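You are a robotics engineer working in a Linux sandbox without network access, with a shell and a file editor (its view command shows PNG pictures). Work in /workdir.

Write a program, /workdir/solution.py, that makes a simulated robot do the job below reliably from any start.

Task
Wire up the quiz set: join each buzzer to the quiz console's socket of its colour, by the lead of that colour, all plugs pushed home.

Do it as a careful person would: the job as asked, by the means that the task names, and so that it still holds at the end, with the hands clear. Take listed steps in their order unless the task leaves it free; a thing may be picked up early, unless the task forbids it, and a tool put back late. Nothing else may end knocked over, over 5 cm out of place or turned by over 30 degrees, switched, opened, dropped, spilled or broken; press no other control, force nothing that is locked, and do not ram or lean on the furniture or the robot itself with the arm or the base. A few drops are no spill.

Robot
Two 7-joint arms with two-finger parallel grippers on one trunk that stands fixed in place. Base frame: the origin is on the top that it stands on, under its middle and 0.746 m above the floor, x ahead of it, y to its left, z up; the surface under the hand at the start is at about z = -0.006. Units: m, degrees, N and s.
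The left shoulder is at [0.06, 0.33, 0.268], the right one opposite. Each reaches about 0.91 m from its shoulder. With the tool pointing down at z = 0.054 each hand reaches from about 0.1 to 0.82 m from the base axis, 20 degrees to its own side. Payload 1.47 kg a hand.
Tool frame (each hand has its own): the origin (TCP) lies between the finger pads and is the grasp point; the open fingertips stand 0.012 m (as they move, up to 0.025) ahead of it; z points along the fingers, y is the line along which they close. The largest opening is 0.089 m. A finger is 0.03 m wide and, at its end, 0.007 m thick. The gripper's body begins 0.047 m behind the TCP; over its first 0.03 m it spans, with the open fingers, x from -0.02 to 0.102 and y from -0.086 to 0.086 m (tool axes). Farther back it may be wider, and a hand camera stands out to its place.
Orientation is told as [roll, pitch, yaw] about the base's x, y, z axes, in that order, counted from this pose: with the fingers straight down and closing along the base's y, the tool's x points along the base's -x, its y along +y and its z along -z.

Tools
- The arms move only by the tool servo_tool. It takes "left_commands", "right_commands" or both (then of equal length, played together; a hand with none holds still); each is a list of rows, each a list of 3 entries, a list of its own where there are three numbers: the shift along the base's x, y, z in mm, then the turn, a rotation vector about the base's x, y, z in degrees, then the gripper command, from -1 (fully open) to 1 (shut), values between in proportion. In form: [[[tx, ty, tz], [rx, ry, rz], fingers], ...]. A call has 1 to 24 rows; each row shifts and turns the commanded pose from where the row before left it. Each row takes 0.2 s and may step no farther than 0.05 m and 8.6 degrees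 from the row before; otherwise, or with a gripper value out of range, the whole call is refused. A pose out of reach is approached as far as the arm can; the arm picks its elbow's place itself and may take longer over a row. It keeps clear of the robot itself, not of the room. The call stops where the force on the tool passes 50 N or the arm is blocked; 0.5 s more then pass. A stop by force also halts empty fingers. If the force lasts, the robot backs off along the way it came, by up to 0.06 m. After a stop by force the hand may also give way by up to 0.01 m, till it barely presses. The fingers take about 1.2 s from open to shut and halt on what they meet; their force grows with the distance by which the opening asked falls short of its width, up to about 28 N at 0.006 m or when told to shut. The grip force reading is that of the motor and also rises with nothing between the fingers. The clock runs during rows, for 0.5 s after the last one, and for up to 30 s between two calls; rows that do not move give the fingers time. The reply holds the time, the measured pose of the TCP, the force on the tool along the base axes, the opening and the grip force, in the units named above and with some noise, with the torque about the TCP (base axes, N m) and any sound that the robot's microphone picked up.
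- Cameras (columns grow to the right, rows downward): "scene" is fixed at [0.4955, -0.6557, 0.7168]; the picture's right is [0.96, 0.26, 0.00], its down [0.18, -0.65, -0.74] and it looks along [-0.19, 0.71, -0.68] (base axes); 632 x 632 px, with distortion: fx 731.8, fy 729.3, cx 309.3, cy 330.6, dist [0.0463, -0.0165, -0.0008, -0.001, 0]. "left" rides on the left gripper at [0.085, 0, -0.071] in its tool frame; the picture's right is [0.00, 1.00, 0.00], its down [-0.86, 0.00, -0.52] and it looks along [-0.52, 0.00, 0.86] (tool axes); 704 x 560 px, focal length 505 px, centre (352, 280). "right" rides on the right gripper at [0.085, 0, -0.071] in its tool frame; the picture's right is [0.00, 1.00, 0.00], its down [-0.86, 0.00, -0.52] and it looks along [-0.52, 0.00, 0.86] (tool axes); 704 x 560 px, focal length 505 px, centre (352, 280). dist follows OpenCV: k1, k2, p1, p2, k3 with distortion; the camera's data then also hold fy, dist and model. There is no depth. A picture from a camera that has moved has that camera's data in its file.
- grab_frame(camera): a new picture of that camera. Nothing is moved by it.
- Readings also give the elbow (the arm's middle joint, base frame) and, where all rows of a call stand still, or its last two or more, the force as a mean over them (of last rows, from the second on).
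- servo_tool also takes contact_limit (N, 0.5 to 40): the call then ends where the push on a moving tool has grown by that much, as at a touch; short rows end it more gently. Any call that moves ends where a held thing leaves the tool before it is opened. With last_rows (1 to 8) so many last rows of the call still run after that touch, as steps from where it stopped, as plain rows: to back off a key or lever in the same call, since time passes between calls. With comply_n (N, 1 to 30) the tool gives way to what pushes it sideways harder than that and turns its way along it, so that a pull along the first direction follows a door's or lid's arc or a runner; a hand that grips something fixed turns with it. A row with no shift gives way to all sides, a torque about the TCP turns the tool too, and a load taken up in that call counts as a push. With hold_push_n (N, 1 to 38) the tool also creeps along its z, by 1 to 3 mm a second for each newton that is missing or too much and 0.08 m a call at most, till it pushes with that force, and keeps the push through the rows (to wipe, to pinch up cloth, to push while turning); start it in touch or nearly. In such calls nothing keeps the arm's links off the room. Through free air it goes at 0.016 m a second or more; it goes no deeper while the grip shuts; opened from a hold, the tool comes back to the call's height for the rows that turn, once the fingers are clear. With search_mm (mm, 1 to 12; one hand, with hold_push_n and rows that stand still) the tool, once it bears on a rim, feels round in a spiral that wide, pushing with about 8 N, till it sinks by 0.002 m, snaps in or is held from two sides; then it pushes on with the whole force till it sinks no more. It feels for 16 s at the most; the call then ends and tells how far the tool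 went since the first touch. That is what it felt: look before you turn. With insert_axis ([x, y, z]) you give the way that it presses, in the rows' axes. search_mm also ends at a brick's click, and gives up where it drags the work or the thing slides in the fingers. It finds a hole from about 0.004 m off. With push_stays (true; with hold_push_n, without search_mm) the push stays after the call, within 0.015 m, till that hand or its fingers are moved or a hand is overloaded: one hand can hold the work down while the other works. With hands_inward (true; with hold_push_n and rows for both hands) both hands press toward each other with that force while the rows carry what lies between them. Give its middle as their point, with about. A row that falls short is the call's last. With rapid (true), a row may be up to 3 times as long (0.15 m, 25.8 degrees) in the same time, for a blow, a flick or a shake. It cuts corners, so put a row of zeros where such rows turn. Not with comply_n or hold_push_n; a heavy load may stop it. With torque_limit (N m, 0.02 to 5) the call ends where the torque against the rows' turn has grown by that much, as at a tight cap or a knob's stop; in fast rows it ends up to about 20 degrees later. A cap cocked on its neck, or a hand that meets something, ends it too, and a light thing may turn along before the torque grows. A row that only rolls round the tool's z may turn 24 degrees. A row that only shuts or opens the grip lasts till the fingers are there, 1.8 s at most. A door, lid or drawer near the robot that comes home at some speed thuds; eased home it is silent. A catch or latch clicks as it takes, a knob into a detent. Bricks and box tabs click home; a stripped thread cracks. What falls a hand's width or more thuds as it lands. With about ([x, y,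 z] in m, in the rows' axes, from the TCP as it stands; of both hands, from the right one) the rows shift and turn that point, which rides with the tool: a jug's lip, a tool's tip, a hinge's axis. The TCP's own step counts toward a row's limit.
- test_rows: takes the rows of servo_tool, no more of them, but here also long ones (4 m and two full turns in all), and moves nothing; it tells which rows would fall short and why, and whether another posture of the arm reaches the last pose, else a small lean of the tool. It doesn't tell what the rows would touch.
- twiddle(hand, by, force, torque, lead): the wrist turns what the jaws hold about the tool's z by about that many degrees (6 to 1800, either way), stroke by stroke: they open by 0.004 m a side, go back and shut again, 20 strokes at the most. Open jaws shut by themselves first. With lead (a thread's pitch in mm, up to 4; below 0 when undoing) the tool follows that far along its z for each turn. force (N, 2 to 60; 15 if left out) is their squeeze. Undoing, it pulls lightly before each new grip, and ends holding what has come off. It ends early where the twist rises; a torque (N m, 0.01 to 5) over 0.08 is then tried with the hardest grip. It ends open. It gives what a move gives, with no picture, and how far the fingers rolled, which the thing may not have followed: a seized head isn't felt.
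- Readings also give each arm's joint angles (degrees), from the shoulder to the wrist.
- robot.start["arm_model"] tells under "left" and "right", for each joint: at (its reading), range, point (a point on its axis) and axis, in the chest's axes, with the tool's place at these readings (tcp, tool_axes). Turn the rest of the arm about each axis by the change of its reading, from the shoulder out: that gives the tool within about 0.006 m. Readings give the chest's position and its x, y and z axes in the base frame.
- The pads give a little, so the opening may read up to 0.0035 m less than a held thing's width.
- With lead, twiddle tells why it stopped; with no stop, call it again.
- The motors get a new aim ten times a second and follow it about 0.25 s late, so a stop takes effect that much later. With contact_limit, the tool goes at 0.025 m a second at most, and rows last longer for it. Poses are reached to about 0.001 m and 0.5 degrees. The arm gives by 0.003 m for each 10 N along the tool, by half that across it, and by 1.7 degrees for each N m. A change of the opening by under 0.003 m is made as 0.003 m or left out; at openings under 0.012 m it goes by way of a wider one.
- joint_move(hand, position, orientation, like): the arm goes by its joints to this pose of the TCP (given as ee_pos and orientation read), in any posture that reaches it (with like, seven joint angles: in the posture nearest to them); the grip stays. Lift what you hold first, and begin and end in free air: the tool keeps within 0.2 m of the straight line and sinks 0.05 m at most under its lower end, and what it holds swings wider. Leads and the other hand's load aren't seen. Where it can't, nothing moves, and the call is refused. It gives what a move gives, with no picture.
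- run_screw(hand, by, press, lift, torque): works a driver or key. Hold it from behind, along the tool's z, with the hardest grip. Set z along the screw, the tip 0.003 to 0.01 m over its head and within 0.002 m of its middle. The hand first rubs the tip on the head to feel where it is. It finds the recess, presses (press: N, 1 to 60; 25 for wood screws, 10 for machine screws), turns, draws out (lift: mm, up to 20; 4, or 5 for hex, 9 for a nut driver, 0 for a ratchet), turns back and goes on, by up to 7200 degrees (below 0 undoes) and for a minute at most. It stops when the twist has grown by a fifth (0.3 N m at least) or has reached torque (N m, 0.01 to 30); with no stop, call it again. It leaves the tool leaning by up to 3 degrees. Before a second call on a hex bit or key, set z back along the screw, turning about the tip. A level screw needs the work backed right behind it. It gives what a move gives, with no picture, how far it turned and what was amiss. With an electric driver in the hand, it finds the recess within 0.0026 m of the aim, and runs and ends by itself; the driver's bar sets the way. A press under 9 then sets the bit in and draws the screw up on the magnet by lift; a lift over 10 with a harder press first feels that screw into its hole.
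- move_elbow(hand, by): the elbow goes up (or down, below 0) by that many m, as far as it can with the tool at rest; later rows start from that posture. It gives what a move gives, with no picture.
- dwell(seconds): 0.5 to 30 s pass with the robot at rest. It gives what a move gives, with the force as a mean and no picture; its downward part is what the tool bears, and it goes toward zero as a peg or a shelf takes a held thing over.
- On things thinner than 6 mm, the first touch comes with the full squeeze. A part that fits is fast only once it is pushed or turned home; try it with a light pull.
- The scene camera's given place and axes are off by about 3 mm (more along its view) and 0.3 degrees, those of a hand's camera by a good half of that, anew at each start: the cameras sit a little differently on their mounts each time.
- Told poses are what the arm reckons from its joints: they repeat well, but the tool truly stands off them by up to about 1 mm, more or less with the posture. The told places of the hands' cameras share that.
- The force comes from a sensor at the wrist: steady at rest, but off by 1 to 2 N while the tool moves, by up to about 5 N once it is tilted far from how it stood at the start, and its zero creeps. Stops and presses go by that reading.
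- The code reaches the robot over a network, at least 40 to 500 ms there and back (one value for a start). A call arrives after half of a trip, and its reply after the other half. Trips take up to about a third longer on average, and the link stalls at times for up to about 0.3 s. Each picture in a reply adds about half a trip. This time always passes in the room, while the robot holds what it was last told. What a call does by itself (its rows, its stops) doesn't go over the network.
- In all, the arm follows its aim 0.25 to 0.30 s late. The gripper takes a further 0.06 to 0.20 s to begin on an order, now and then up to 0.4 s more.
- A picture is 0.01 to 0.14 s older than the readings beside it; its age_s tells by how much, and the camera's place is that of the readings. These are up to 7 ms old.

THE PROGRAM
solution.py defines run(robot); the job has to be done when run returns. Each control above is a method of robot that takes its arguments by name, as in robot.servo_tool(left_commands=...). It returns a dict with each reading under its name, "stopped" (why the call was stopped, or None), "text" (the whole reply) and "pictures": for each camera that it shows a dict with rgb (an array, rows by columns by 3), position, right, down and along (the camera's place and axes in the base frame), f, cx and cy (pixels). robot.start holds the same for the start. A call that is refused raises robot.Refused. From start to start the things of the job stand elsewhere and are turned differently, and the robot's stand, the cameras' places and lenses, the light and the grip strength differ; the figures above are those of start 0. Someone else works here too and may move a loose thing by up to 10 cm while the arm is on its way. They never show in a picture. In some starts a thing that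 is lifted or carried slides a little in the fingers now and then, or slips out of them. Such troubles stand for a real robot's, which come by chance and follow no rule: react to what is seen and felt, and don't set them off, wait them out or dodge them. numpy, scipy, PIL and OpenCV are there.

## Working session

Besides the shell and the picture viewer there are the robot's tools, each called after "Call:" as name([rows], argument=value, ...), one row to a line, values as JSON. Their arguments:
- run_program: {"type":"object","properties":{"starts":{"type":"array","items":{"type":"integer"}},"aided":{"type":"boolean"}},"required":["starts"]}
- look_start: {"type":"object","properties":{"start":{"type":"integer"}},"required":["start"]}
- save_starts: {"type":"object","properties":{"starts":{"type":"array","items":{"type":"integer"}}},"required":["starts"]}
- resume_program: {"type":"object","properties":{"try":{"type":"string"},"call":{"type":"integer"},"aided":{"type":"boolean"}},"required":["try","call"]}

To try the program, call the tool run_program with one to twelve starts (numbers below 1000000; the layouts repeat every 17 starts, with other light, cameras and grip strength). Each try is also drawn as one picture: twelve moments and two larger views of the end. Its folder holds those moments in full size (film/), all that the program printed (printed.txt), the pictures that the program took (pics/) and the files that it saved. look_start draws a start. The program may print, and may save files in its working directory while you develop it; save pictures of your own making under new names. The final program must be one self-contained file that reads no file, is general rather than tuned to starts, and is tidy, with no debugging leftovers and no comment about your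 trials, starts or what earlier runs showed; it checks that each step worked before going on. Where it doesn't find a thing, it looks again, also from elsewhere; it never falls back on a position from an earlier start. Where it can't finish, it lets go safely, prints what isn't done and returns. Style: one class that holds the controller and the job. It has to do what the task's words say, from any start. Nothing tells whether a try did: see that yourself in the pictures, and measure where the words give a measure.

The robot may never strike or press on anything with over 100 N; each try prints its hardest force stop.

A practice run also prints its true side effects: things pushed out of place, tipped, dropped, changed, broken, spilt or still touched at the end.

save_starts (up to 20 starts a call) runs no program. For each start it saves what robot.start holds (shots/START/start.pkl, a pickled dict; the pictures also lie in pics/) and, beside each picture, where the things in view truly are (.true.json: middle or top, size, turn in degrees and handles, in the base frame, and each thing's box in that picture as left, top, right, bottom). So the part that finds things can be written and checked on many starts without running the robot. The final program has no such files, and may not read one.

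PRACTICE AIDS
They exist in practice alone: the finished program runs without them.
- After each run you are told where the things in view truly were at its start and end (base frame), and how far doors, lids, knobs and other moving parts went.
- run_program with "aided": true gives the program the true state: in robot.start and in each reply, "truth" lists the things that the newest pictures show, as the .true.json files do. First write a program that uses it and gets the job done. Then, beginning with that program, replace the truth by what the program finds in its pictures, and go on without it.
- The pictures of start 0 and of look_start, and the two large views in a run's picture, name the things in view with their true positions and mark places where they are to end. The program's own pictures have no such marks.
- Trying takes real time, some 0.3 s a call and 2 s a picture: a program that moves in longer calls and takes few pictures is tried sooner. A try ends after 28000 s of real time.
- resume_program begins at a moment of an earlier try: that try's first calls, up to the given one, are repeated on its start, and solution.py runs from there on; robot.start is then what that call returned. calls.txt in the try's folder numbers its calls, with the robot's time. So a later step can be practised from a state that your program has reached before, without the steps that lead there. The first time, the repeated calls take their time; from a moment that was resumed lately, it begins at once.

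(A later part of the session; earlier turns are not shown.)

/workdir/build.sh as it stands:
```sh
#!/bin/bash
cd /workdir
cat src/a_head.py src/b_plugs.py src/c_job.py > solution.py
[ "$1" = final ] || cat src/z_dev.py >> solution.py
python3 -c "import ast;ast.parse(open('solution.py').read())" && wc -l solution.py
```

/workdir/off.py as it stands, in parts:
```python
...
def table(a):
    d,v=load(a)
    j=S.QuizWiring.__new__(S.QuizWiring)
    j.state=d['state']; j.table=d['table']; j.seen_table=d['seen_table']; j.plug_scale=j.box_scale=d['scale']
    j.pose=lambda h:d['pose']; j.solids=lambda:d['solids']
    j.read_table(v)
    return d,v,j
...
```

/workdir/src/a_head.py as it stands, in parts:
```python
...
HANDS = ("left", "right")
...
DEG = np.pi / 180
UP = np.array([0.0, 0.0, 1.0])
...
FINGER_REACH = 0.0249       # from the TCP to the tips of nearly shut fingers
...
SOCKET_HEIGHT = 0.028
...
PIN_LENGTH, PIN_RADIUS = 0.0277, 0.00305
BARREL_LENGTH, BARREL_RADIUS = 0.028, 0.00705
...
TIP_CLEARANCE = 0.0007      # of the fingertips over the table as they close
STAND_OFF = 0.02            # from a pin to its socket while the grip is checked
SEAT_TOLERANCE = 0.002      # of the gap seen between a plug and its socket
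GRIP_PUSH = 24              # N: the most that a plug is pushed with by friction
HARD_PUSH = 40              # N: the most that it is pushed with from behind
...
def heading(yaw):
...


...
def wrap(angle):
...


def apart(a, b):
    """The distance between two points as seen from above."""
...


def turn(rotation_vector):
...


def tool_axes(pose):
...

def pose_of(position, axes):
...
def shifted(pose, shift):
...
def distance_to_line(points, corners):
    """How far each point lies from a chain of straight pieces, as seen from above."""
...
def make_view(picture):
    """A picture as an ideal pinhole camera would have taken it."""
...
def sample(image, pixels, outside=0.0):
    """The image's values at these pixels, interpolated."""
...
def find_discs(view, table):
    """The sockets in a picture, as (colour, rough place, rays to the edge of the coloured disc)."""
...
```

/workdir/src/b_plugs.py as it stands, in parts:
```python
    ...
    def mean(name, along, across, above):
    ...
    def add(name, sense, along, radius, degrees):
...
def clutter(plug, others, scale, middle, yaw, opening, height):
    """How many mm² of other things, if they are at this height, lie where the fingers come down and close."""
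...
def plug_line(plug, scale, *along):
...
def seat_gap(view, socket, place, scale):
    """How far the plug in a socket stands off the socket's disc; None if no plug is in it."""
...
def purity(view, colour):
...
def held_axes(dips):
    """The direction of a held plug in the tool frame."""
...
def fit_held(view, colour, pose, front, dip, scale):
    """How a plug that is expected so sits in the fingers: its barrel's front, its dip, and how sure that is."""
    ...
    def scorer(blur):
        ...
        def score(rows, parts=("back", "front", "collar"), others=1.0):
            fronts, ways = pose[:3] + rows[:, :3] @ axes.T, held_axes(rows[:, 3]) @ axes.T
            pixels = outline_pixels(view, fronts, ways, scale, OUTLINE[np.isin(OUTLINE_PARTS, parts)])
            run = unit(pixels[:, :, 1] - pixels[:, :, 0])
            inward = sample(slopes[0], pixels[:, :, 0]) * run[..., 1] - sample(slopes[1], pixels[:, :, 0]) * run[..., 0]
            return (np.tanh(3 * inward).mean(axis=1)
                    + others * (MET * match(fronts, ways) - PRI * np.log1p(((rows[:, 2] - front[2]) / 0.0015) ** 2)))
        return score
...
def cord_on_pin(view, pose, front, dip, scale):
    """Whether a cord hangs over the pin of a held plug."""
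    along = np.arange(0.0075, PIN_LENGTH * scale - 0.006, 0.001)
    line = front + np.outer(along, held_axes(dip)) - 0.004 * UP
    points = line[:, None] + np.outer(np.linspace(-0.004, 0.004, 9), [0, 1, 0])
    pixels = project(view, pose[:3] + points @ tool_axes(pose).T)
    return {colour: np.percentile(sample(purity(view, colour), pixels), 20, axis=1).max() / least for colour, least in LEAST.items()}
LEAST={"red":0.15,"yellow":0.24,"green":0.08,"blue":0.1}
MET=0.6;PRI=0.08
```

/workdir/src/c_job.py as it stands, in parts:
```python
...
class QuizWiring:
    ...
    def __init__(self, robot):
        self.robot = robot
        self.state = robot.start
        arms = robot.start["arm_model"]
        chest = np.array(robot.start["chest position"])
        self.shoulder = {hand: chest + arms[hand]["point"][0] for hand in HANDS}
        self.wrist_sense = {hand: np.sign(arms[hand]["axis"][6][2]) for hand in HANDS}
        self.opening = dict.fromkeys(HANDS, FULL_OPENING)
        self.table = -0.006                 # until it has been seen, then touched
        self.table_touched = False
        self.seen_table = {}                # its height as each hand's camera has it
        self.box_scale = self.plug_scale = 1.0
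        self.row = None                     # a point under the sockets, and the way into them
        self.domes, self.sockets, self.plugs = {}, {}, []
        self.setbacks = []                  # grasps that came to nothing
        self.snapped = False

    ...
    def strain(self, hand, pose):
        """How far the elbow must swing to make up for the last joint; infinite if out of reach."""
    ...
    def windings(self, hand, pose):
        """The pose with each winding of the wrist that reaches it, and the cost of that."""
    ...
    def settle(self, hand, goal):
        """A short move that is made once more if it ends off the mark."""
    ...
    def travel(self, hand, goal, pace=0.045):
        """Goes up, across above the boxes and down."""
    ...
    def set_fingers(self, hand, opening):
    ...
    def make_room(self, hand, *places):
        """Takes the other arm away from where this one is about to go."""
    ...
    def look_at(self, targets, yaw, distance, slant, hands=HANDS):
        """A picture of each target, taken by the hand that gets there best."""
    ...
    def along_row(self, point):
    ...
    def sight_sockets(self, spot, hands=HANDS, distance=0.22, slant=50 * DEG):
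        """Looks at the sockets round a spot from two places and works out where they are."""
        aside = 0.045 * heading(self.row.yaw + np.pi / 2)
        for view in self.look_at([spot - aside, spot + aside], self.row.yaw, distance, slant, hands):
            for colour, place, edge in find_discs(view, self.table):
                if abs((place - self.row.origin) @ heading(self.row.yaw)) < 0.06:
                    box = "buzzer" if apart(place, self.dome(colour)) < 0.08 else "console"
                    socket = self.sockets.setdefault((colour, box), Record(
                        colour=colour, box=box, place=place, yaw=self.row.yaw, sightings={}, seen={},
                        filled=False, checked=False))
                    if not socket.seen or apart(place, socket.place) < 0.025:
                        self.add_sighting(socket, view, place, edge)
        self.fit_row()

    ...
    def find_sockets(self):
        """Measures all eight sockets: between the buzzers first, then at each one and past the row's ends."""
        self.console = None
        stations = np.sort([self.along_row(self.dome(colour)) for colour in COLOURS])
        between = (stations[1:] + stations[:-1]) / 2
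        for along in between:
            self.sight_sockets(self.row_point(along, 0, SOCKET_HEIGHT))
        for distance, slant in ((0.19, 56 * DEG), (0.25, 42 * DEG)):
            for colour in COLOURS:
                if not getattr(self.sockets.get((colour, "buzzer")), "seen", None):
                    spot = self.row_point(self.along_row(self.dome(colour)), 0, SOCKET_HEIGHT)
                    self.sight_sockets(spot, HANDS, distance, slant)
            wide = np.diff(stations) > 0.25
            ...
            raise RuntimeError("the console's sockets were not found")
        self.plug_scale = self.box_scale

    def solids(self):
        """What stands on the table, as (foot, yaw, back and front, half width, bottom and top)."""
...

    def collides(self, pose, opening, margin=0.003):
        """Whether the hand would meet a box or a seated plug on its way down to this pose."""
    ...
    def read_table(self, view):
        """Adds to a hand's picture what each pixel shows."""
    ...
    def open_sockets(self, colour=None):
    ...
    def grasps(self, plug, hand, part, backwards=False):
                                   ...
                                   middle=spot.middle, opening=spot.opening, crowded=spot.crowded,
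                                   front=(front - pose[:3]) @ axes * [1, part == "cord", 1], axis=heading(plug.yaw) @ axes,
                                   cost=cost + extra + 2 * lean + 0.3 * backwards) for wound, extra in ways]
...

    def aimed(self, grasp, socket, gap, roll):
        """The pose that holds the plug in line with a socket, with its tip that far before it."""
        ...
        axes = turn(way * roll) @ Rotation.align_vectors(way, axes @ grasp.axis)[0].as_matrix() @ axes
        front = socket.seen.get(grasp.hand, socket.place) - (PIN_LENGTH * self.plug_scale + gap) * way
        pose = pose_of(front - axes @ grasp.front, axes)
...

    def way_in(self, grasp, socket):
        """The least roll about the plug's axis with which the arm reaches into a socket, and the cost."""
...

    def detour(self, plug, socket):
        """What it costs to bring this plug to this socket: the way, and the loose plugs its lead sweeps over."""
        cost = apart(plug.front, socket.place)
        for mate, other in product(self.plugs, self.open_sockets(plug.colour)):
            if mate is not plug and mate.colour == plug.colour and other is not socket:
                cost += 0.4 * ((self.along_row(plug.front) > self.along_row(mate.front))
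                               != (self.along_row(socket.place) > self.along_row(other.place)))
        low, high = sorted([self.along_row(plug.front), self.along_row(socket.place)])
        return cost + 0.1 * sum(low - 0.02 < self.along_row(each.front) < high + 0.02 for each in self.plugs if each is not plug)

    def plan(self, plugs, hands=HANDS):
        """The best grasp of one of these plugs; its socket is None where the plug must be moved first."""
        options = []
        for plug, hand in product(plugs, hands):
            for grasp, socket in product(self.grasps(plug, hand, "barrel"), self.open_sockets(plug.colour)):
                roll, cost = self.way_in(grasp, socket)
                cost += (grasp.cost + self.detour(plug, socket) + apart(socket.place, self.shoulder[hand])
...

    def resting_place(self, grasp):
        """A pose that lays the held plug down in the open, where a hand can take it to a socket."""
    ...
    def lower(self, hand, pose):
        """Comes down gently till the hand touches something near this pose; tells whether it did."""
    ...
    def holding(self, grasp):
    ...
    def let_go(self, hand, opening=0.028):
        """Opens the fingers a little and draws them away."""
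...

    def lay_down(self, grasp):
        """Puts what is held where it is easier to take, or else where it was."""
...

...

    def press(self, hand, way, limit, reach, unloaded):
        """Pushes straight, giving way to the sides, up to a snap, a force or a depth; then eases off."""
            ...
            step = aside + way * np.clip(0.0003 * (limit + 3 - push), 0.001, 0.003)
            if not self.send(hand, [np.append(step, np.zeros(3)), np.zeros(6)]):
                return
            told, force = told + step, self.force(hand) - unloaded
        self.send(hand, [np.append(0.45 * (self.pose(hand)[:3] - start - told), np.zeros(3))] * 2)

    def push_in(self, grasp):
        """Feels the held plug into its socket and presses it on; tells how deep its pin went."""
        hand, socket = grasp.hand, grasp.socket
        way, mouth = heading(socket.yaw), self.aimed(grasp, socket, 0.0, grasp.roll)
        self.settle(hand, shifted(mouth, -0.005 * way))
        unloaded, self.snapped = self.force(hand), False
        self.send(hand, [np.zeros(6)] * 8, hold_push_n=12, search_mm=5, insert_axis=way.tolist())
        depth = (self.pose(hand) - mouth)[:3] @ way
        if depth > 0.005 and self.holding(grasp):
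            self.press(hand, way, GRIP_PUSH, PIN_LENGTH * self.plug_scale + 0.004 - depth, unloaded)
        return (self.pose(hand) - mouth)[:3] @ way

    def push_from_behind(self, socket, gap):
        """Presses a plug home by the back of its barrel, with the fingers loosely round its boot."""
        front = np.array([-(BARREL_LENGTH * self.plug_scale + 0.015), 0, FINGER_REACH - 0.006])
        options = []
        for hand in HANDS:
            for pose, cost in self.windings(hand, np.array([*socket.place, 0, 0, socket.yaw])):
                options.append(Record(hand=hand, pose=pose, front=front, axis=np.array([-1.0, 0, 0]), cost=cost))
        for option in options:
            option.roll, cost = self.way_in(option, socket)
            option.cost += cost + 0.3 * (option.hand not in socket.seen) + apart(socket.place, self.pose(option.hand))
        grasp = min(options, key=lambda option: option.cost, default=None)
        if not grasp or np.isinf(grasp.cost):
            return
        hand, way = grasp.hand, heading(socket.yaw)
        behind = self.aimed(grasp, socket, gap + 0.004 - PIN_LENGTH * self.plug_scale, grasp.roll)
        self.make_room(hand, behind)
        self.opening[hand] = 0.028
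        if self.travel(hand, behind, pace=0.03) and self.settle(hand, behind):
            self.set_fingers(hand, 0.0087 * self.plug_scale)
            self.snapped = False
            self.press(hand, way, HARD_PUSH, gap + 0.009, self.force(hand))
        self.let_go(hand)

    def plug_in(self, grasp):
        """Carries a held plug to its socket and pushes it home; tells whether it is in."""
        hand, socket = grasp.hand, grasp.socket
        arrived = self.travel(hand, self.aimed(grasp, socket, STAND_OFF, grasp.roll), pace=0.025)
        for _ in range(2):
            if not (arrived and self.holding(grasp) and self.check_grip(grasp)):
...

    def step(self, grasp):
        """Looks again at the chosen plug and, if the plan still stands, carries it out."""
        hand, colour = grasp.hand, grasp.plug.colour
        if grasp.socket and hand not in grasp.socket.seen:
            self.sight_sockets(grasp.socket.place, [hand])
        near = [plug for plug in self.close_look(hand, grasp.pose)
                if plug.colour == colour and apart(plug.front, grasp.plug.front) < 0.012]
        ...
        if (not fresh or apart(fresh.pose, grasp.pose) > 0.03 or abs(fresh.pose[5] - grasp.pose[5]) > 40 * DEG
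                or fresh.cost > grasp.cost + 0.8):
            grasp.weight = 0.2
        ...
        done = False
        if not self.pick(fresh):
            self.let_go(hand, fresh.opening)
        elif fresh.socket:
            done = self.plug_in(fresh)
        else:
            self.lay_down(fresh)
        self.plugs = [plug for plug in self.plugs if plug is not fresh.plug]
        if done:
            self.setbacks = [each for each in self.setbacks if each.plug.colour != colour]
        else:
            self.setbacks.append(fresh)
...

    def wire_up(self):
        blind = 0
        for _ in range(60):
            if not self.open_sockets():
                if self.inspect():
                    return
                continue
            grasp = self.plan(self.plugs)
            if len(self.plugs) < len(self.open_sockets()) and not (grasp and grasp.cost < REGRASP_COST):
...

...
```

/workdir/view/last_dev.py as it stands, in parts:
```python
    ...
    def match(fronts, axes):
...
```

```bash
cd /workdir && grep -h "MISSED" runs/011_start5/printed.txt | head -1 | cut -c1-500; head -6 runs/011_start5/calls.txt; python3 - <<'E'
s=open('/workdir/src/b_plugs.py').read()
s=s.replace("(MET * match(fronts, ways) - PRI * np","(0.6 * match(fronts, ways) - 0.08 * np")
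i=s.index("    return {colour: np.percentile(sample(purity")
s=s[:i]+'''    return any(np.percentile(sample(purity(view, colour), pixels), 20, axis=1).max() > least
               for colour, least in (("red", 0.15), ("yellow", 0.22), ("green", 0.08), ("blue", 0.1)))
'''
open('/workdir/src/b_plugs.py','w').write(s)

s=open('/workdir/src/a_head.py').read()
s=s.replace("STAND_OFF = 0.02 ","STAND_OFF = 0.03 ")
open('/workdir/src/a_head.py','w').write(s)

s=open('/workdir/src/c_job.py').read()
def swap(a,b,new):
    global s
    i=s.index(a); k=s.index(b,i+1)
    s=s[:i]+new+s[k:]
s=s.replace("""        self.box_scale = self.plug_scale = 1.0
""","""        self.seen_middle = dict.fromkeys(HANDS, 0.0)    # and where that has the middle between the fingers
        self.scale = 1.0                    # of the plugs and the console against their usual sizes
""")
s=s.replace("        self.plug_scale = self.box_scale\n","")
s=s.replace("self.plug_scale","self.scale").replace("self.box_scale","self.scale")
s=s.replace("filled=False, checked=False))","looked=set(), filled=False, snapped=False, pressed=False, checked=False, doubts=0))")
s=s.replace("""        front = socket.seen.get(grasp.hand, socket.place) - (PIN_LENGTH""","""        front = self.seen_place(socket, grasp.hand) - (PIN_LENGTH""")
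s=s.replace("""    def solids(self):""",'''    def seen_place(self, socket, hand):
        """Where a socket is according to a hand's camera."""
        height = self.seen_table.get(hand, self.table) + SOCKET_HEIGHT * self.scale
        return socket.seen.get(hand, np.array([*socket.place[:2], height]))

    def as_seen(self, hand, point):
        """Where a point between the fingers is according to that hand's camera."""
        return np.array([point[0], self.seen_middle[hand], point[2] + self.table - self.seen_table.get(hand, self.table)])

    def solids(self):''')
s=s.replace("""front=(front - pose[:3]) @ axes * [1, part == "cord", 1], axis=heading(plug.yaw) @ axes,""",
"""front=self.as_seen(hand, (front - pose[:3]) @ axes), axis=heading(plug.yaw) @ axes,""")
swap("    def detour(","    def plan(",'''    def detour(self, plug, socket):
        """What it costs to bring this plug to this socket: the way, and the loose plugs its cord may fall on."""
        cost = apart(plug.front, socket.place)
        near, far = socket.place - np.outer((0.04, 0.11), heading(socket.yaw))
        cord = np.vstack([plug_line(plug, 1.0, -0.04, 0), near, far, plug_line(plug, 1.0, -0.13)])
        for other in self.plugs:
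            if other is not plug:
                gap = distance_to_line(plug_line(other, self.scale, PIN_LENGTH, 0, -BARREL_LENGTH), cord).min()
                cost += 0.35 * np.exp(-(gap / 0.025) ** 2)
        for mate, other in product(self.plugs, self.open_sockets(plug.colour)):
            if mate is not plug and mate.colour == plug.colour and other is not socket:
                cost += 0.5 * ((self.along_row(plug.front) > self.along_row(mate.front))
                               != (self.along_row(socket.place) > self.along_row(other.place)))
        return cost

''')
swap("    def lay_down(","    def press(",'''    def overlaid(self, plug):
        """Whether a cord or a seated plug may lie over this plug's pin."""
        middle = plug_line(plug, self.scale, 0.011)[0]
        pin = plug_line(plug, self.scale, *np.linspace(0, PIN_LENGTH + 0.006, 8))
        seated = [socket.place - np.outer((0, 0.045), heading(socket.yaw)) for socket in self.sockets.values() if socket.filled]
        return (any(clutter(plug, (), self.scale, middle, plug.yaw, 0.008, height) > 10 for height in (0.008, 0.018, 0.028))
                or any(distance_to_line(pin, line).min() < 0.014 for line in seated))

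    def dipped(self, pose, way, back, rise, dip):
        """A pose drawn back against a way and up, with what points along that way dipped."""
        tipped = pose_of(pose[:3] - back * way + rise * UP, turn(np.cross(UP, way) * dip) @ tool_axes(pose))
        tipped[5] = pose[5] + wrap(tipped[5] - pose[5])
        return tipped

    def draw_out(self, grasp):
        """Slides what is held out from under whatever lies on it."""
        hand, way, stops = grasp.hand, heading(grasp.plug.yaw) * (-1 if grasp.part == "pin" else 1), []
        for back, rise, dip in ((0.015, 0.005, 0), (0.03, 0.010, 6), (0.045, 0.014, 12), (0.06, 0.035, 18)):
            poses = [self.dipped(grasp.pose, way, back, rise, share * dip * DEG * (grasp.part == "barrel")) for share in (1, 0)]
            poses = [pose for pose in poses if np.isfinite(self.strain(hand, pose)) and not self.collides(pose, grasp.width)]
            if not poses:
                break
            stops.append(poses[0])
        if stops:
            self.move(hand, *stops, pace=0.008)

    def shed(self, grasp):
        """Draws the held plug back with its pin dipped, so that a cord on the pin slides off."""
        hand, way = grasp.hand, heading(grasp.socket.yaw)
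        start = self.aimed(grasp, grasp.socket, STAND_OFF, grasp.roll)
        for dip, back in product(np.array([55, 40, 25]) * DEG, (0.1, 0.05, 0.0)):
            stops = [self.dipped(start, way, 0.3 * back, 0.07, 0), self.dipped(start, way, 0.3 * back, 0.1, dip),
                     self.dipped(start, way, back, 0.08, dip), self.dipped(start, way, back, 0.1, 0)]
            if all(np.isfinite(self.strain(hand, stop)) for stop in stops):
                return self.move(hand, *stops, pace=0.02)
        return True

    def lay_down(self, grasp):
        """Puts what is held where it is easier to take, or else where it was."""
        hand, pose = grasp.hand, self.resting_place(grasp)
        self.make_room(hand, pose)
        for goal in (pose, grasp.pose):
            if self.holding(grasp) and self.travel(hand, shifted(goal, 0.03 * UP), pace=0.02):
                self.lower(hand, goal)
                break
        self.let_go(hand, grasp.opening)

    def check_grip(self, grasp):
        """Measures how the plug sits in the fingers; tells whether that will do, and whether a cord is on its pin."""
        view, pose = self.picture(grasp.hand), self.pose(grasp.hand)
        front, dip, sureness = fit_held(view, grasp.plug.colour, pose, grasp.front, np.arcsin(grasp.axis[2]), self.scale)
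        if sureness < 0.25 or abs(dip) > 18 * DEG or not -0.036 < front[0] < -0.012:
            return False, False
        grasp.front, grasp.axis = front, held_axes(dip + 0.5 * DEG)
        self.seen_middle[grasp.hand] = front[1]
        return True, cord_on_pin(view, pose, front, dip, self.scale)

''')
s=s.replace("""            if not self.send(hand, [np.append(step, np.zeros(3)), np.zeros(6)]):
                return
            told, force = told + step, self.force(hand) - unloaded
""","""            if self.send(hand, [np.append(step, np.zeros(3)), np.zeros(6)]):
                told = told + step
            elif "left the tool" in self.state["stopped"]:
                told = self.pose(hand)[:3] - start
            else:
                return
            force = self.force(hand) - unloaded
""")
swap("    def push_in(","    def step(",'''    def push_in(self, grasp):
        """Feels the held plug into its socket and presses it on; tells whether it went well in."""
        hand, socket = grasp.hand, grasp.socket
        way, mouth = heading(socket.yaw), self.aimed(grasp, socket, 0.0, grasp.roll)
        self.settle(hand, shifted(mouth, -0.005 * way))
        unloaded, self.snapped = self.force(hand), False
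        self.send(hand, [np.zeros(6)] * 8, hold_push_n=12, search_mm=5, insert_axis=way.tolist())
        depth, *aside = (self.pose(hand) - mouth)[:3] @ turn(UP * socket.yaw)
        if not self.snapped and (depth < 0.005 or np.linalg.norm(aside) > 0.007 or not self.holding(grasp)):
            return False
        self.press(hand, way, GRIP_PUSH, PIN_LENGTH * self.scale + 0.004 - depth, unloaded)
        return self.snapped or (self.pose(hand) - mouth)[:3] @ way > 0.014

    def plug_in(self, grasp):
        """Carries a held plug to its socket and pushes it home; tells whether it is in."""
        hand, socket = grasp.hand, grasp.socket
        arrived = self.travel(hand, self.aimed(grasp, socket, STAND_OFF, grasp.roll), pace=0.025)
        sheds = pushes = 0
        while arrived and self.holding(grasp) and pushes < 2:
            fit, hooked = self.check_grip(grasp)
            if not fit:
                break
            if hooked and sheds < 2:
                sheds += 1
                arrived = self.shed(grasp) and self.travel(hand, self.aimed(grasp, socket, STAND_OFF, grasp.roll), pace=0.025)
            elif self.push_in(grasp):
                socket.filled, socket.snapped, socket.pressed = True, self.snapped, False
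                self.let_go(hand)
                if not socket.snapped:
                    self.make_sure(socket, self.read_table(self.picture(hand)))
                return socket.filled
            else:
                pushes += 1
                self.move(hand, self.aimed(grasp, socket, STAND_OFF, grasp.roll), pace=0.01, rest=1)
        if self.holding(grasp):
            self.lay_down(grasp)
        else:
            self.let_go(hand)
        return False

    def straddle(self, socket, gap, behind):
        """Brings open fingers round the plug in a socket, that far behind its front; gives the grasp if it can."""
        options = []
        for hand in HANDS:
            front = self.as_seen(hand, [-behind, 0, FINGER_REACH - 0.0065])
            for pose, cost in self.windings(hand, np.array([*(socket.place - 0.05 * heading(socket.yaw)), 0, 0, socket.yaw])) or ():
                options.append(Record(hand=hand, pose=pose, front=front, axis=held_axes(0.0), socket=socket, part="barrel", opening=0.028))
        for option in options:
            option.roll, cost = self.way_in(option, socket)
            option.cost = cost + 0.3 * (option.hand not in socket.seen) + apart(socket.place, self.pose(option.hand))
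        grasp = min(options, key=lambda option: option.cost, default=None)
        if not grasp or np.isinf(grasp.cost):
            return None
        pose = self.aimed(grasp, socket, gap - PIN_LENGTH * self.scale, grasp.roll)
        self.make_room(grasp.hand, pose)
        self.opening[grasp.hand] = grasp.opening
        if self.travel(grasp.hand, pose, pace=0.03) and self.settle(grasp.hand, pose):
            return grasp
        self.let_go(grasp.hand)
        return None

    def push_from_behind(self, socket, gap):
        """Presses a plug home by the back of its barrel, with the fingers loosely round its boot."""
        socket.pressed = True
        if grasp := self.straddle(socket, gap, BARREL_LENGTH * self.scale + 0.019):
            self.set_fingers(grasp.hand, 0.0087 * self.scale)
            self.snapped = False
            self.press(grasp.hand, heading(socket.yaw), HARD_PUSH, gap + 0.01, self.force(grasp.hand))
            socket.snapped |= self.snapped
            self.let_go(grasp.hand)

    def plug_in_afresh(self, socket, gap, view):
        """Pulls out a plug that won't go home, frees its pin and pushes it in again."""
        if grasp := self.straddle(socket, gap, 0.023):
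            hand, way = grasp.hand, heading(socket.yaw)
            grasp.width = self.set_fingers(hand, 0.0)
            self.press(hand, -way, HARD_PUSH, PIN_LENGTH * self.scale + 0.005 - gap, self.force(hand))
            if not self.holding(grasp) or (socket.place - self.pose(hand)[:3]) @ way < 0.05:
                self.let_go(hand)
                return
            socket.filled = False
            drop = UP * (BARREL_RADIUS - SOCKET_HEIGHT) * self.scale
            grasp.plug = Record(colour=socket.colour, front=socket.place - 0.1 * way + drop, yaw=socket.yaw, view=view)
            grasp.plug.cord = plug_line(grasp.plug, self.scale, -0.04, -0.1)
            grasp.pose = shifted(self.aimed(grasp, socket, 0.1 - PIN_LENGTH * self.scale, grasp.roll), drop)
            self.shed(grasp)
            self.plug_in(grasp)

    def make_sure(self, socket, view):
        """Looks whether a socket's plug is home, and takes the next step toward that if it isn't."""
        gap = seat_gap(view, socket, self.seen_place(socket, view.hand), self.scale)
        socket.checked = False
        if gap is None:
            socket.doubts += 1
            empty = any(colour == socket.colour and apart(place, socket.place) < 0.015 for colour, place, _ in find_discs(view, view.table))
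            if empty or (socket.doubts > 2 and not socket.snapped):
                socket.filled, socket.doubts = False, 0
            socket.checked = socket.doubts > 2
        elif gap < SEAT_TOLERANCE * (socket.snapped + socket.pressed) and (socket.snapped or socket.pressed):
            socket.checked = True
        elif not socket.pressed or gap > 0.012:
            self.push_from_behind(socket, max(gap, 0.0))
        else:
            self.plug_in_afresh(socket, gap, view)

    def inspect(self, slant):
        """Looks at all the plugs that are taken to be in; tells whether each one was home."""
        sockets = sorted(self.sockets.values(), key=lambda socket: self.along_row(socket.place))
        groups = [[socket] for socket in sockets if socket.box == "buzzer"]
        groups.insert(len(groups) // 2, [socket for socket in sockets if socket.box == "console"])
        for group in groups:
            for view in self.look_at([np.mean([socket.place for socket in group], axis=0)], self.row.yaw, 0.22, slant):
                self.read_table(view)
                for socket in group:
                    if socket.filled:
                        self.make_sure(socket, view)
        return all(socket.checked for socket in sockets)

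''')
s=s.replace("""        if grasp.socket and hand not in grasp.socket.seen:
            self.sight_sockets(grasp.socket.place, [hand])
""","""        if grasp.socket and hand not in {*grasp.socket.seen, *grasp.socket.looked}:
            grasp.socket.looked.add(hand)
            self.sight_sockets(grasp.socket.place, [hand])
""")
s=s.replace("""                or fresh.cost > grasp.cost + 0.8):""","""                or fresh.cost > grasp.cost + 0.8 or (fresh.socket and hand not in {*fresh.socket.seen, *fresh.socket.looked})):""")
s=s.replace("""        if not self.pick(fresh):
            self.let_go(hand, fresh.opening)
        elif fresh.socket:
            done = self.plug_in(fresh)
        else:
            self.lay_down(fresh)
""","""        if not self.pick(fresh):
            self.let_go(hand, fresh.opening)
        else:
            if fresh.part != "barrel" or self.overlaid(fresh.plug):
                self.draw_out(fresh)
            if fresh.socket:
                done = self.plug_in(fresh)
            else:
                self.lay_down(fresh)
""")
s=s.replace("""        blind = 0
        for _ in range(60):
            if not self.open_sockets():
                if self.inspect():
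                    return
                continue
""","""        blind = rounds = 0
        for _ in range(60):
            if not self.open_sockets():
                if self.inspect((30, 15, 42)[rounds % 3] * DEG) or (rounds := rounds + 1) > 5:
                    return
                continue
""")
s=s.replace("socket.yaw])) or ():","socket.yaw])):")
open('/workdir/src/c_job.py','w').write(s)
E
cat > src/z_dev.py <<'E'


# ======================= development only =======================
import pickle, time, traceback, os, base64, zlib
np.set_printoptions(precision=1, suppress=True, linewidth=200)
RESUME = None


def _mm(x):
    return np.round(np.asarray(x, float) * 1000, 1)


def _pose(p):
    return "(%d,%d,%d|%d,%d,%d)" % (*np.round(p[:3] * 1000), *np.round(p[3:] / DEG))


class Counter:
    def __init__(self, robot):
        self._robot, self.calls = robot, 0

    def __getattr__(self, name):
        value = getattr(self._robot, name)
        if name in ("servo_tool", "grab_frame", "move_elbow", "joint_move", "dwell", "test_rows"):
            self.calls += 1
        return value


class Dev(QuizWiring):
    n = 0
    truth = None
    peak = 0

    def log(self, *a):
        with open("log.txt", "a") as f:
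            print(f"[{self.state['time_s']:.0f}s c{self.robot.calls}]", *a, file=f)

    def picture(self, camera):
        reply = self.robot.grab_frame(camera=camera)
        self.truth = reply.get("truth")
        view = make_view(reply["pictures"][camera])
        view.hand = camera
        self.n += 1
        self.last_picture = reply["pictures"][camera]
        return view

    def dump(self, kind, **more):
        pic = {k: v for k, v in self.last_picture.items() if k != "rgb"}
        pic["jpg"] = cv2.imencode(".png", self.last_picture["rgb"])[1]
        state = {k: v for k, v in self.state.items() if k not in ("pictures", "text")}
        pickle.dump(dict(picture=pic, truth=self.truth, state=state, table=self.table, seen_table=dict(self.seen_table),
                         scale=self.scale, **more), open(f"{kind}_{self.n:03d}.pkl", "wb"))

    def keep(self):
        names = "shoulder wrist_sense opening table table_touched seen_table seen_middle scale row domes sockets console n".split()
        pickle.dump({k: getattr(self, k) for k in names}, open(f"job_{self.robot.calls:04d}.bin", "wb"))

    def true_plug(self, colour, front):
        best = None
        for t in self.truth or ():
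            if t["name"] == colour + " plug":
                yaw, pitch = (t["yaw"] + 90) * DEG, (t["tilt"] - 90) * DEG
                axis = heading(yaw) * np.cos(pitch) + UP * np.sin(pitch)
                f = np.array(t["centre"]) + 0.005 * axis
                if best is None or np.linalg.norm(f - front) < np.linalg.norm(best[0] - front):
                    best = f, yaw, t
        return best

    def send(self, hand, steps, **options):
        ok = super().send(hand, steps, **options)
        s = self.state
        f = self.force(hand)
        self.peak = max(self.peak, np.linalg.norm(f))
        if "hold_push_n" in options:
            self.searched = (s["stopped"] or "-").split(": ", 1)[-1][:7]
        elif (s["stopped"] and "contact_limit" not in options) or s.get("heard") not in (None, "snap"):
            self.log("  SEND", hand, options, str(s["stopped"]).split(": ", 1)[-1][:70], "heard", s.get("heard"), "F", f, "w", s[hand + "_grip_width"])
        return ok

    def move(self, hand, *goals, **options):
        ok = super().move(hand, *goals, **options)
        if not ok and "contact_limit" not in options:
            self.log("  MISSED", hand, _pose(goals[-1]), "at", _pose(self.pose(hand)), np.round(self.state[hand + "_joint angles"]).astype(int),
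                     [l.split("(", 1)[-1][:80] for l in self.state["text"].splitlines() if "short" in l][:1])
        return ok

    def find_row(self):
        if not RESUME:
            super().find_row()

    def find_sockets(self):
        if RESUME:
            return
        super().find_sockets()
        self.log("sockets: n %d scale %.3f table %s" % (len(self.sockets), self.scale, {h: float(_mm(z)) for h, z in self.seen_table.items()}), "row yaw %.1f" % (self.row.yaw / DEG))
        for k, s in self.sockets.items():
            self.log("    sock", k, {h[0]: _mm(p).tolist() for h, p in s.seen.items()}, "yaw %.1f r %.2f" % (s.yaw / DEG, s.radius * 1000))

    def note_plugs(self, view):
        found = super().note_plugs(view)
        out = []
        for p in found:
            t = self.true_plug(p.colour, p.front)
            e = t and _mm((p.front - t[0]) @ turn(UP * t[1]))[:2]
            out.append(f"{p.colour[0]}({p.front[0]:.3f},{p.front[1]:.3f};{wrap(p.yaw) / DEG:.0f}|{p.sureness:.1f})"
                       + (f"BAD{e}{wrap(p.yaw - t[1]) / DEG:.0f}" if t and (abs(e).max() > 5 or abs(wrap(p.yaw - t[1])) > 8 * DEG) else ""))
        self.log(f" look#{self.n}", view.hand[0], *out)
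        self.dump("table", hand=view.hand, solids=self.solids(), pose=self.pose(view.hand),
                  found=[(p.colour, p.front, p.yaw, p.cord) for p in found])
        return found

    def step(self, g):
        self.keep()
        self.log("step", g.hand[0], g.plug.colour, g.part, _pose(g.pose), g.socket and g.socket.box, "%.2f" % g.cost)
        super().step(g)

    def pick(self, g):
        table, plan = self.table, g.pose
        ok = super().pick(g)
        self.log(f"PICK#{self.n}", "ok" if ok else "FAILED", g.hand[0], g.plug.colour, g.part, _pose(plan), g.socket and (g.socket.box, round(g.roll / DEG)),
                 "o%.0f c%.1f" % (g.opening * 1000, g.cost), "CROWDED" * bool(g.crowded), "dz", _mm(self.pose(g.hand)[2] - plan[2]), "w", _mm(self.state[g.hand + "_grip_width"]))
        return ok

    def draw_out(self, g):
        super().draw_out(g)
        self.log("  draw", _mm(apart(self.pose(g.hand), g.pose)))

    def shed(self, g):
        ok = super().shed(g)
        self.log("  SHED", ok)
        return ok

    def check_grip(self, g):
        prior = g.front.copy(), g.axis.copy()
        f0 = self.force(g.hand)
        ok = super().check_grip(g)
        pose = self.pose(g.hand)
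        axes = tool_axes(pose)
        t = self.true_plug(g.plug.colour, pose[:3] + axes @ g.front)
        self.log(f"  grip#{self.n}", "ok" if ok[0] else "UNFIT", "HOOKED" * ok[1], "prior", _mm(prior[0]), "fit", _mm(g.front), "%.1f" % (np.arcsin(g.axis[2]) / DEG),
                 *(("true", _mm((t[0] - pose[:3]) @ axes), 90 - t[2]["tilt"]) if t else ()), "F%.0f" % np.linalg.norm(f0))
        self.dump("grip", hand=g.hand, pose=pose, prior=prior, as_seen=True, colour=g.plug.colour, width=g.width, socket=(g.socket.seen.get(g.hand), g.socket.yaw))
        return ok

    def push_in(self, g):
        self.peak = 0
        out = super().push_in(g)
        mouth = self.aimed(g, g.socket, 0.0, g.roll)
        self.log("  push", "in" if out else "OUT", self.searched, _mm((self.pose(g.hand) - mouth)[:3] @ turn(UP * g.socket.yaw)), "snap" if self.snapped else "nosnap", "peak %.0f" % self.peak)
        return out

    def push_from_behind(self, socket, gap):
        self.peak = 0
        super().push_from_behind(socket, gap)
        self.log("  behind", socket.colour, socket.box, _mm(gap), "snap" if self.snapped else "NOSNAP", "peak %.0f" % self.peak)

    def plug_in_afresh(self, socket, gap, view):
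        self.log("  AFRESH", socket.colour, socket.box, _mm(gap))
        super().plug_in_afresh(socket, gap, view)

    def inspect(self, slant):
        self.keep()
        ok = super().inspect(slant)
        self.log("INSPECT", ok)
        return ok

    def make_sure(self, socket, view):
        place = self.seen_place(socket, view.hand)
        gap = seat_gap(view, socket, place, self.scale)
        t = self.true_plug(socket.colour, place)
        self.log(f"  seat#{self.n}", socket.colour, socket.box, "NONE" if gap is None else _mm(gap), *(("true", _mm((place - t[0]) @ heading(socket.yaw))) if t else ()))
        self.dump("seat", hand=view.hand, solids=self.solids(), pose=self.pose(view.hand), sockets={k: vars(s) for k, s in self.sockets.items()})
        return super().make_sure(socket, view)

    def survey(self, thorough):
        self.log("survey", "THOROUGH" * thorough)
        super().survey(thorough)

    def lay_down(self, g):
        super().lay_down(g)
        self.log("  LAID", _pose(self.pose(g.hand)))


def run(robot):
    if RESUME:
        job = Dev.__new__(Dev)
        vars(job).update(pickle.loads(zlib.decompress(base64.b64decode(RESUME))), robot=Counter(robot), state=robot.start, plugs=[], setbacks=[], snapped=False)
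        if "left_ee_pos" not in robot.start:
            job.state = robot.dwell(seconds=0.5)
    else:
        job = Dev(Counter(robot))
    t0 = time.time()
    try:
        job.run()
    except Exception:
        job.log(traceback.format_exc())
        print("CRASH", traceback.format_exc()[-600:])
    job.log("END real %.0f" % (time.time() - t0))
E
cat > rep.sh <<'E'
#!/bin/bash
# rep.sh run [start] : notable lines
for d in /workdir/runs/$(printf %03d $1)_start${2:-*}; do echo "== $(basename $d): picks $(grep -c PICK $d/log.txt) steps $(grep -c '] step' $d/log.txt) draws $(grep -c ' draw' $d/log.txt) behind $(grep -c ' behind' $d/log.txt) surveys $(grep -c survey $d/log.txt) $(tail -1 $d/log.txt)"
grep -E "FAILED|CROWDED|SEND|MISSED|BAD|UNFIT|HOOKED|OUT|NOSNAP|AFRESH|NONE|LAID|SHED|THOROUGH|INSPECT False|Error|PICK.* (cord|pin) " $d/log.txt | cut -c1-${W:-170} | head -${N:-25}; done
E
chmod +x rep.sh; cat > mkresume.py <<'E'
import sys,glob,base64,zlib,os
# mkresume.py run start call : dev build that resumes from job_<call>.bin
f=f'/workdir/runs/{int(sys.argv[1]):03d}_start{sys.argv[2]}/job_{int(sys.argv[3]):04d}.bin'
os.system('/workdir/build.sh dev')
s=open('/workdir/solution.py').read().replace('RESUME = None','RESUME = %r'%base64.b64encode(zlib.compress(open(f,'rb').read())).decode())
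open('/workdir/solution.py','w').write(s)
E
sed -i 's/j.plug_scale=j.box_scale=/j.scale=/' off.py
rm -rf runs/011_start2/pics runs/011_start5/pics; find runs/011_start[25] -name 'seat_*' | awk -F_ '$NF+0>70' | xargs rm -f; df -h /workdir | tail -1
./build.sh dev
```

```text
[6s/3r]   MISSED left [ 357.7 -233.6  123.8][ -2 -19  -6] at [ 358.8 -195.   139.6][ -2 -18  -8] [90.7, 27.8, -30.0, 102.9, -2.2, 43.3, -121.6] ['left hand out of reach, approached as far as the arm can: row 13 (row 13: the arm would meet the other arm; short by 0.042 m and 2.0 degrees)']
1 2.5 s servo_tool
2 6.1 s servo_tool
3 6.4 s grab_frame
4 8.0 s servo_tool
5 8.3 s grab_frame
6 12.5 s servo_tool
/dev/vda        252G  1.8G   80G   3% /
1527 solution.py
```

```bash
cd /workdir && wc -l src/*.py && cat build.sh rep.sh
```

```text
  254 src/a_head.py
  271 src/b_plugs.py
  805 src/c_job.py
  197 src/z_dev.py
 1527 total
#!/bin/bash
cd /workdir
cat src/a_head.py src/b_plugs.py src/c_job.py > solution.py
[ "$1" = final ] || cat src/z_dev.py >> solution.py
python3 -c "import ast;ast.parse(open('solution.py').read())" && wc -l solution.py
#!/bin/bash
# rep.sh run [start] : notable lines
for d in /workdir/runs/$(printf %03d $1)_start${2:-*}; do echo "== $(basename $d): picks $(grep -c PICK $d/log.txt) steps $(grep -c '] step' $d/log.txt) draws $(grep -c ' draw' $d/log.txt) behind $(grep -c ' behind' $d/log.txt) surveys $(grep -c survey $d/log.txt) $(tail -1 $d/log.txt)"
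grep -E "FAILED|CROWDED|SEND|MISSED|BAD|UNFIT|HOOKED|OUT|NOSNAP|AFRESH|NONE|LAID|SHED|THOROUGH|INSPECT False|Error|PICK.* (cord|pin) " $d/log.txt | cut -c1-${W:-170} | head -${N:-25}; done
```

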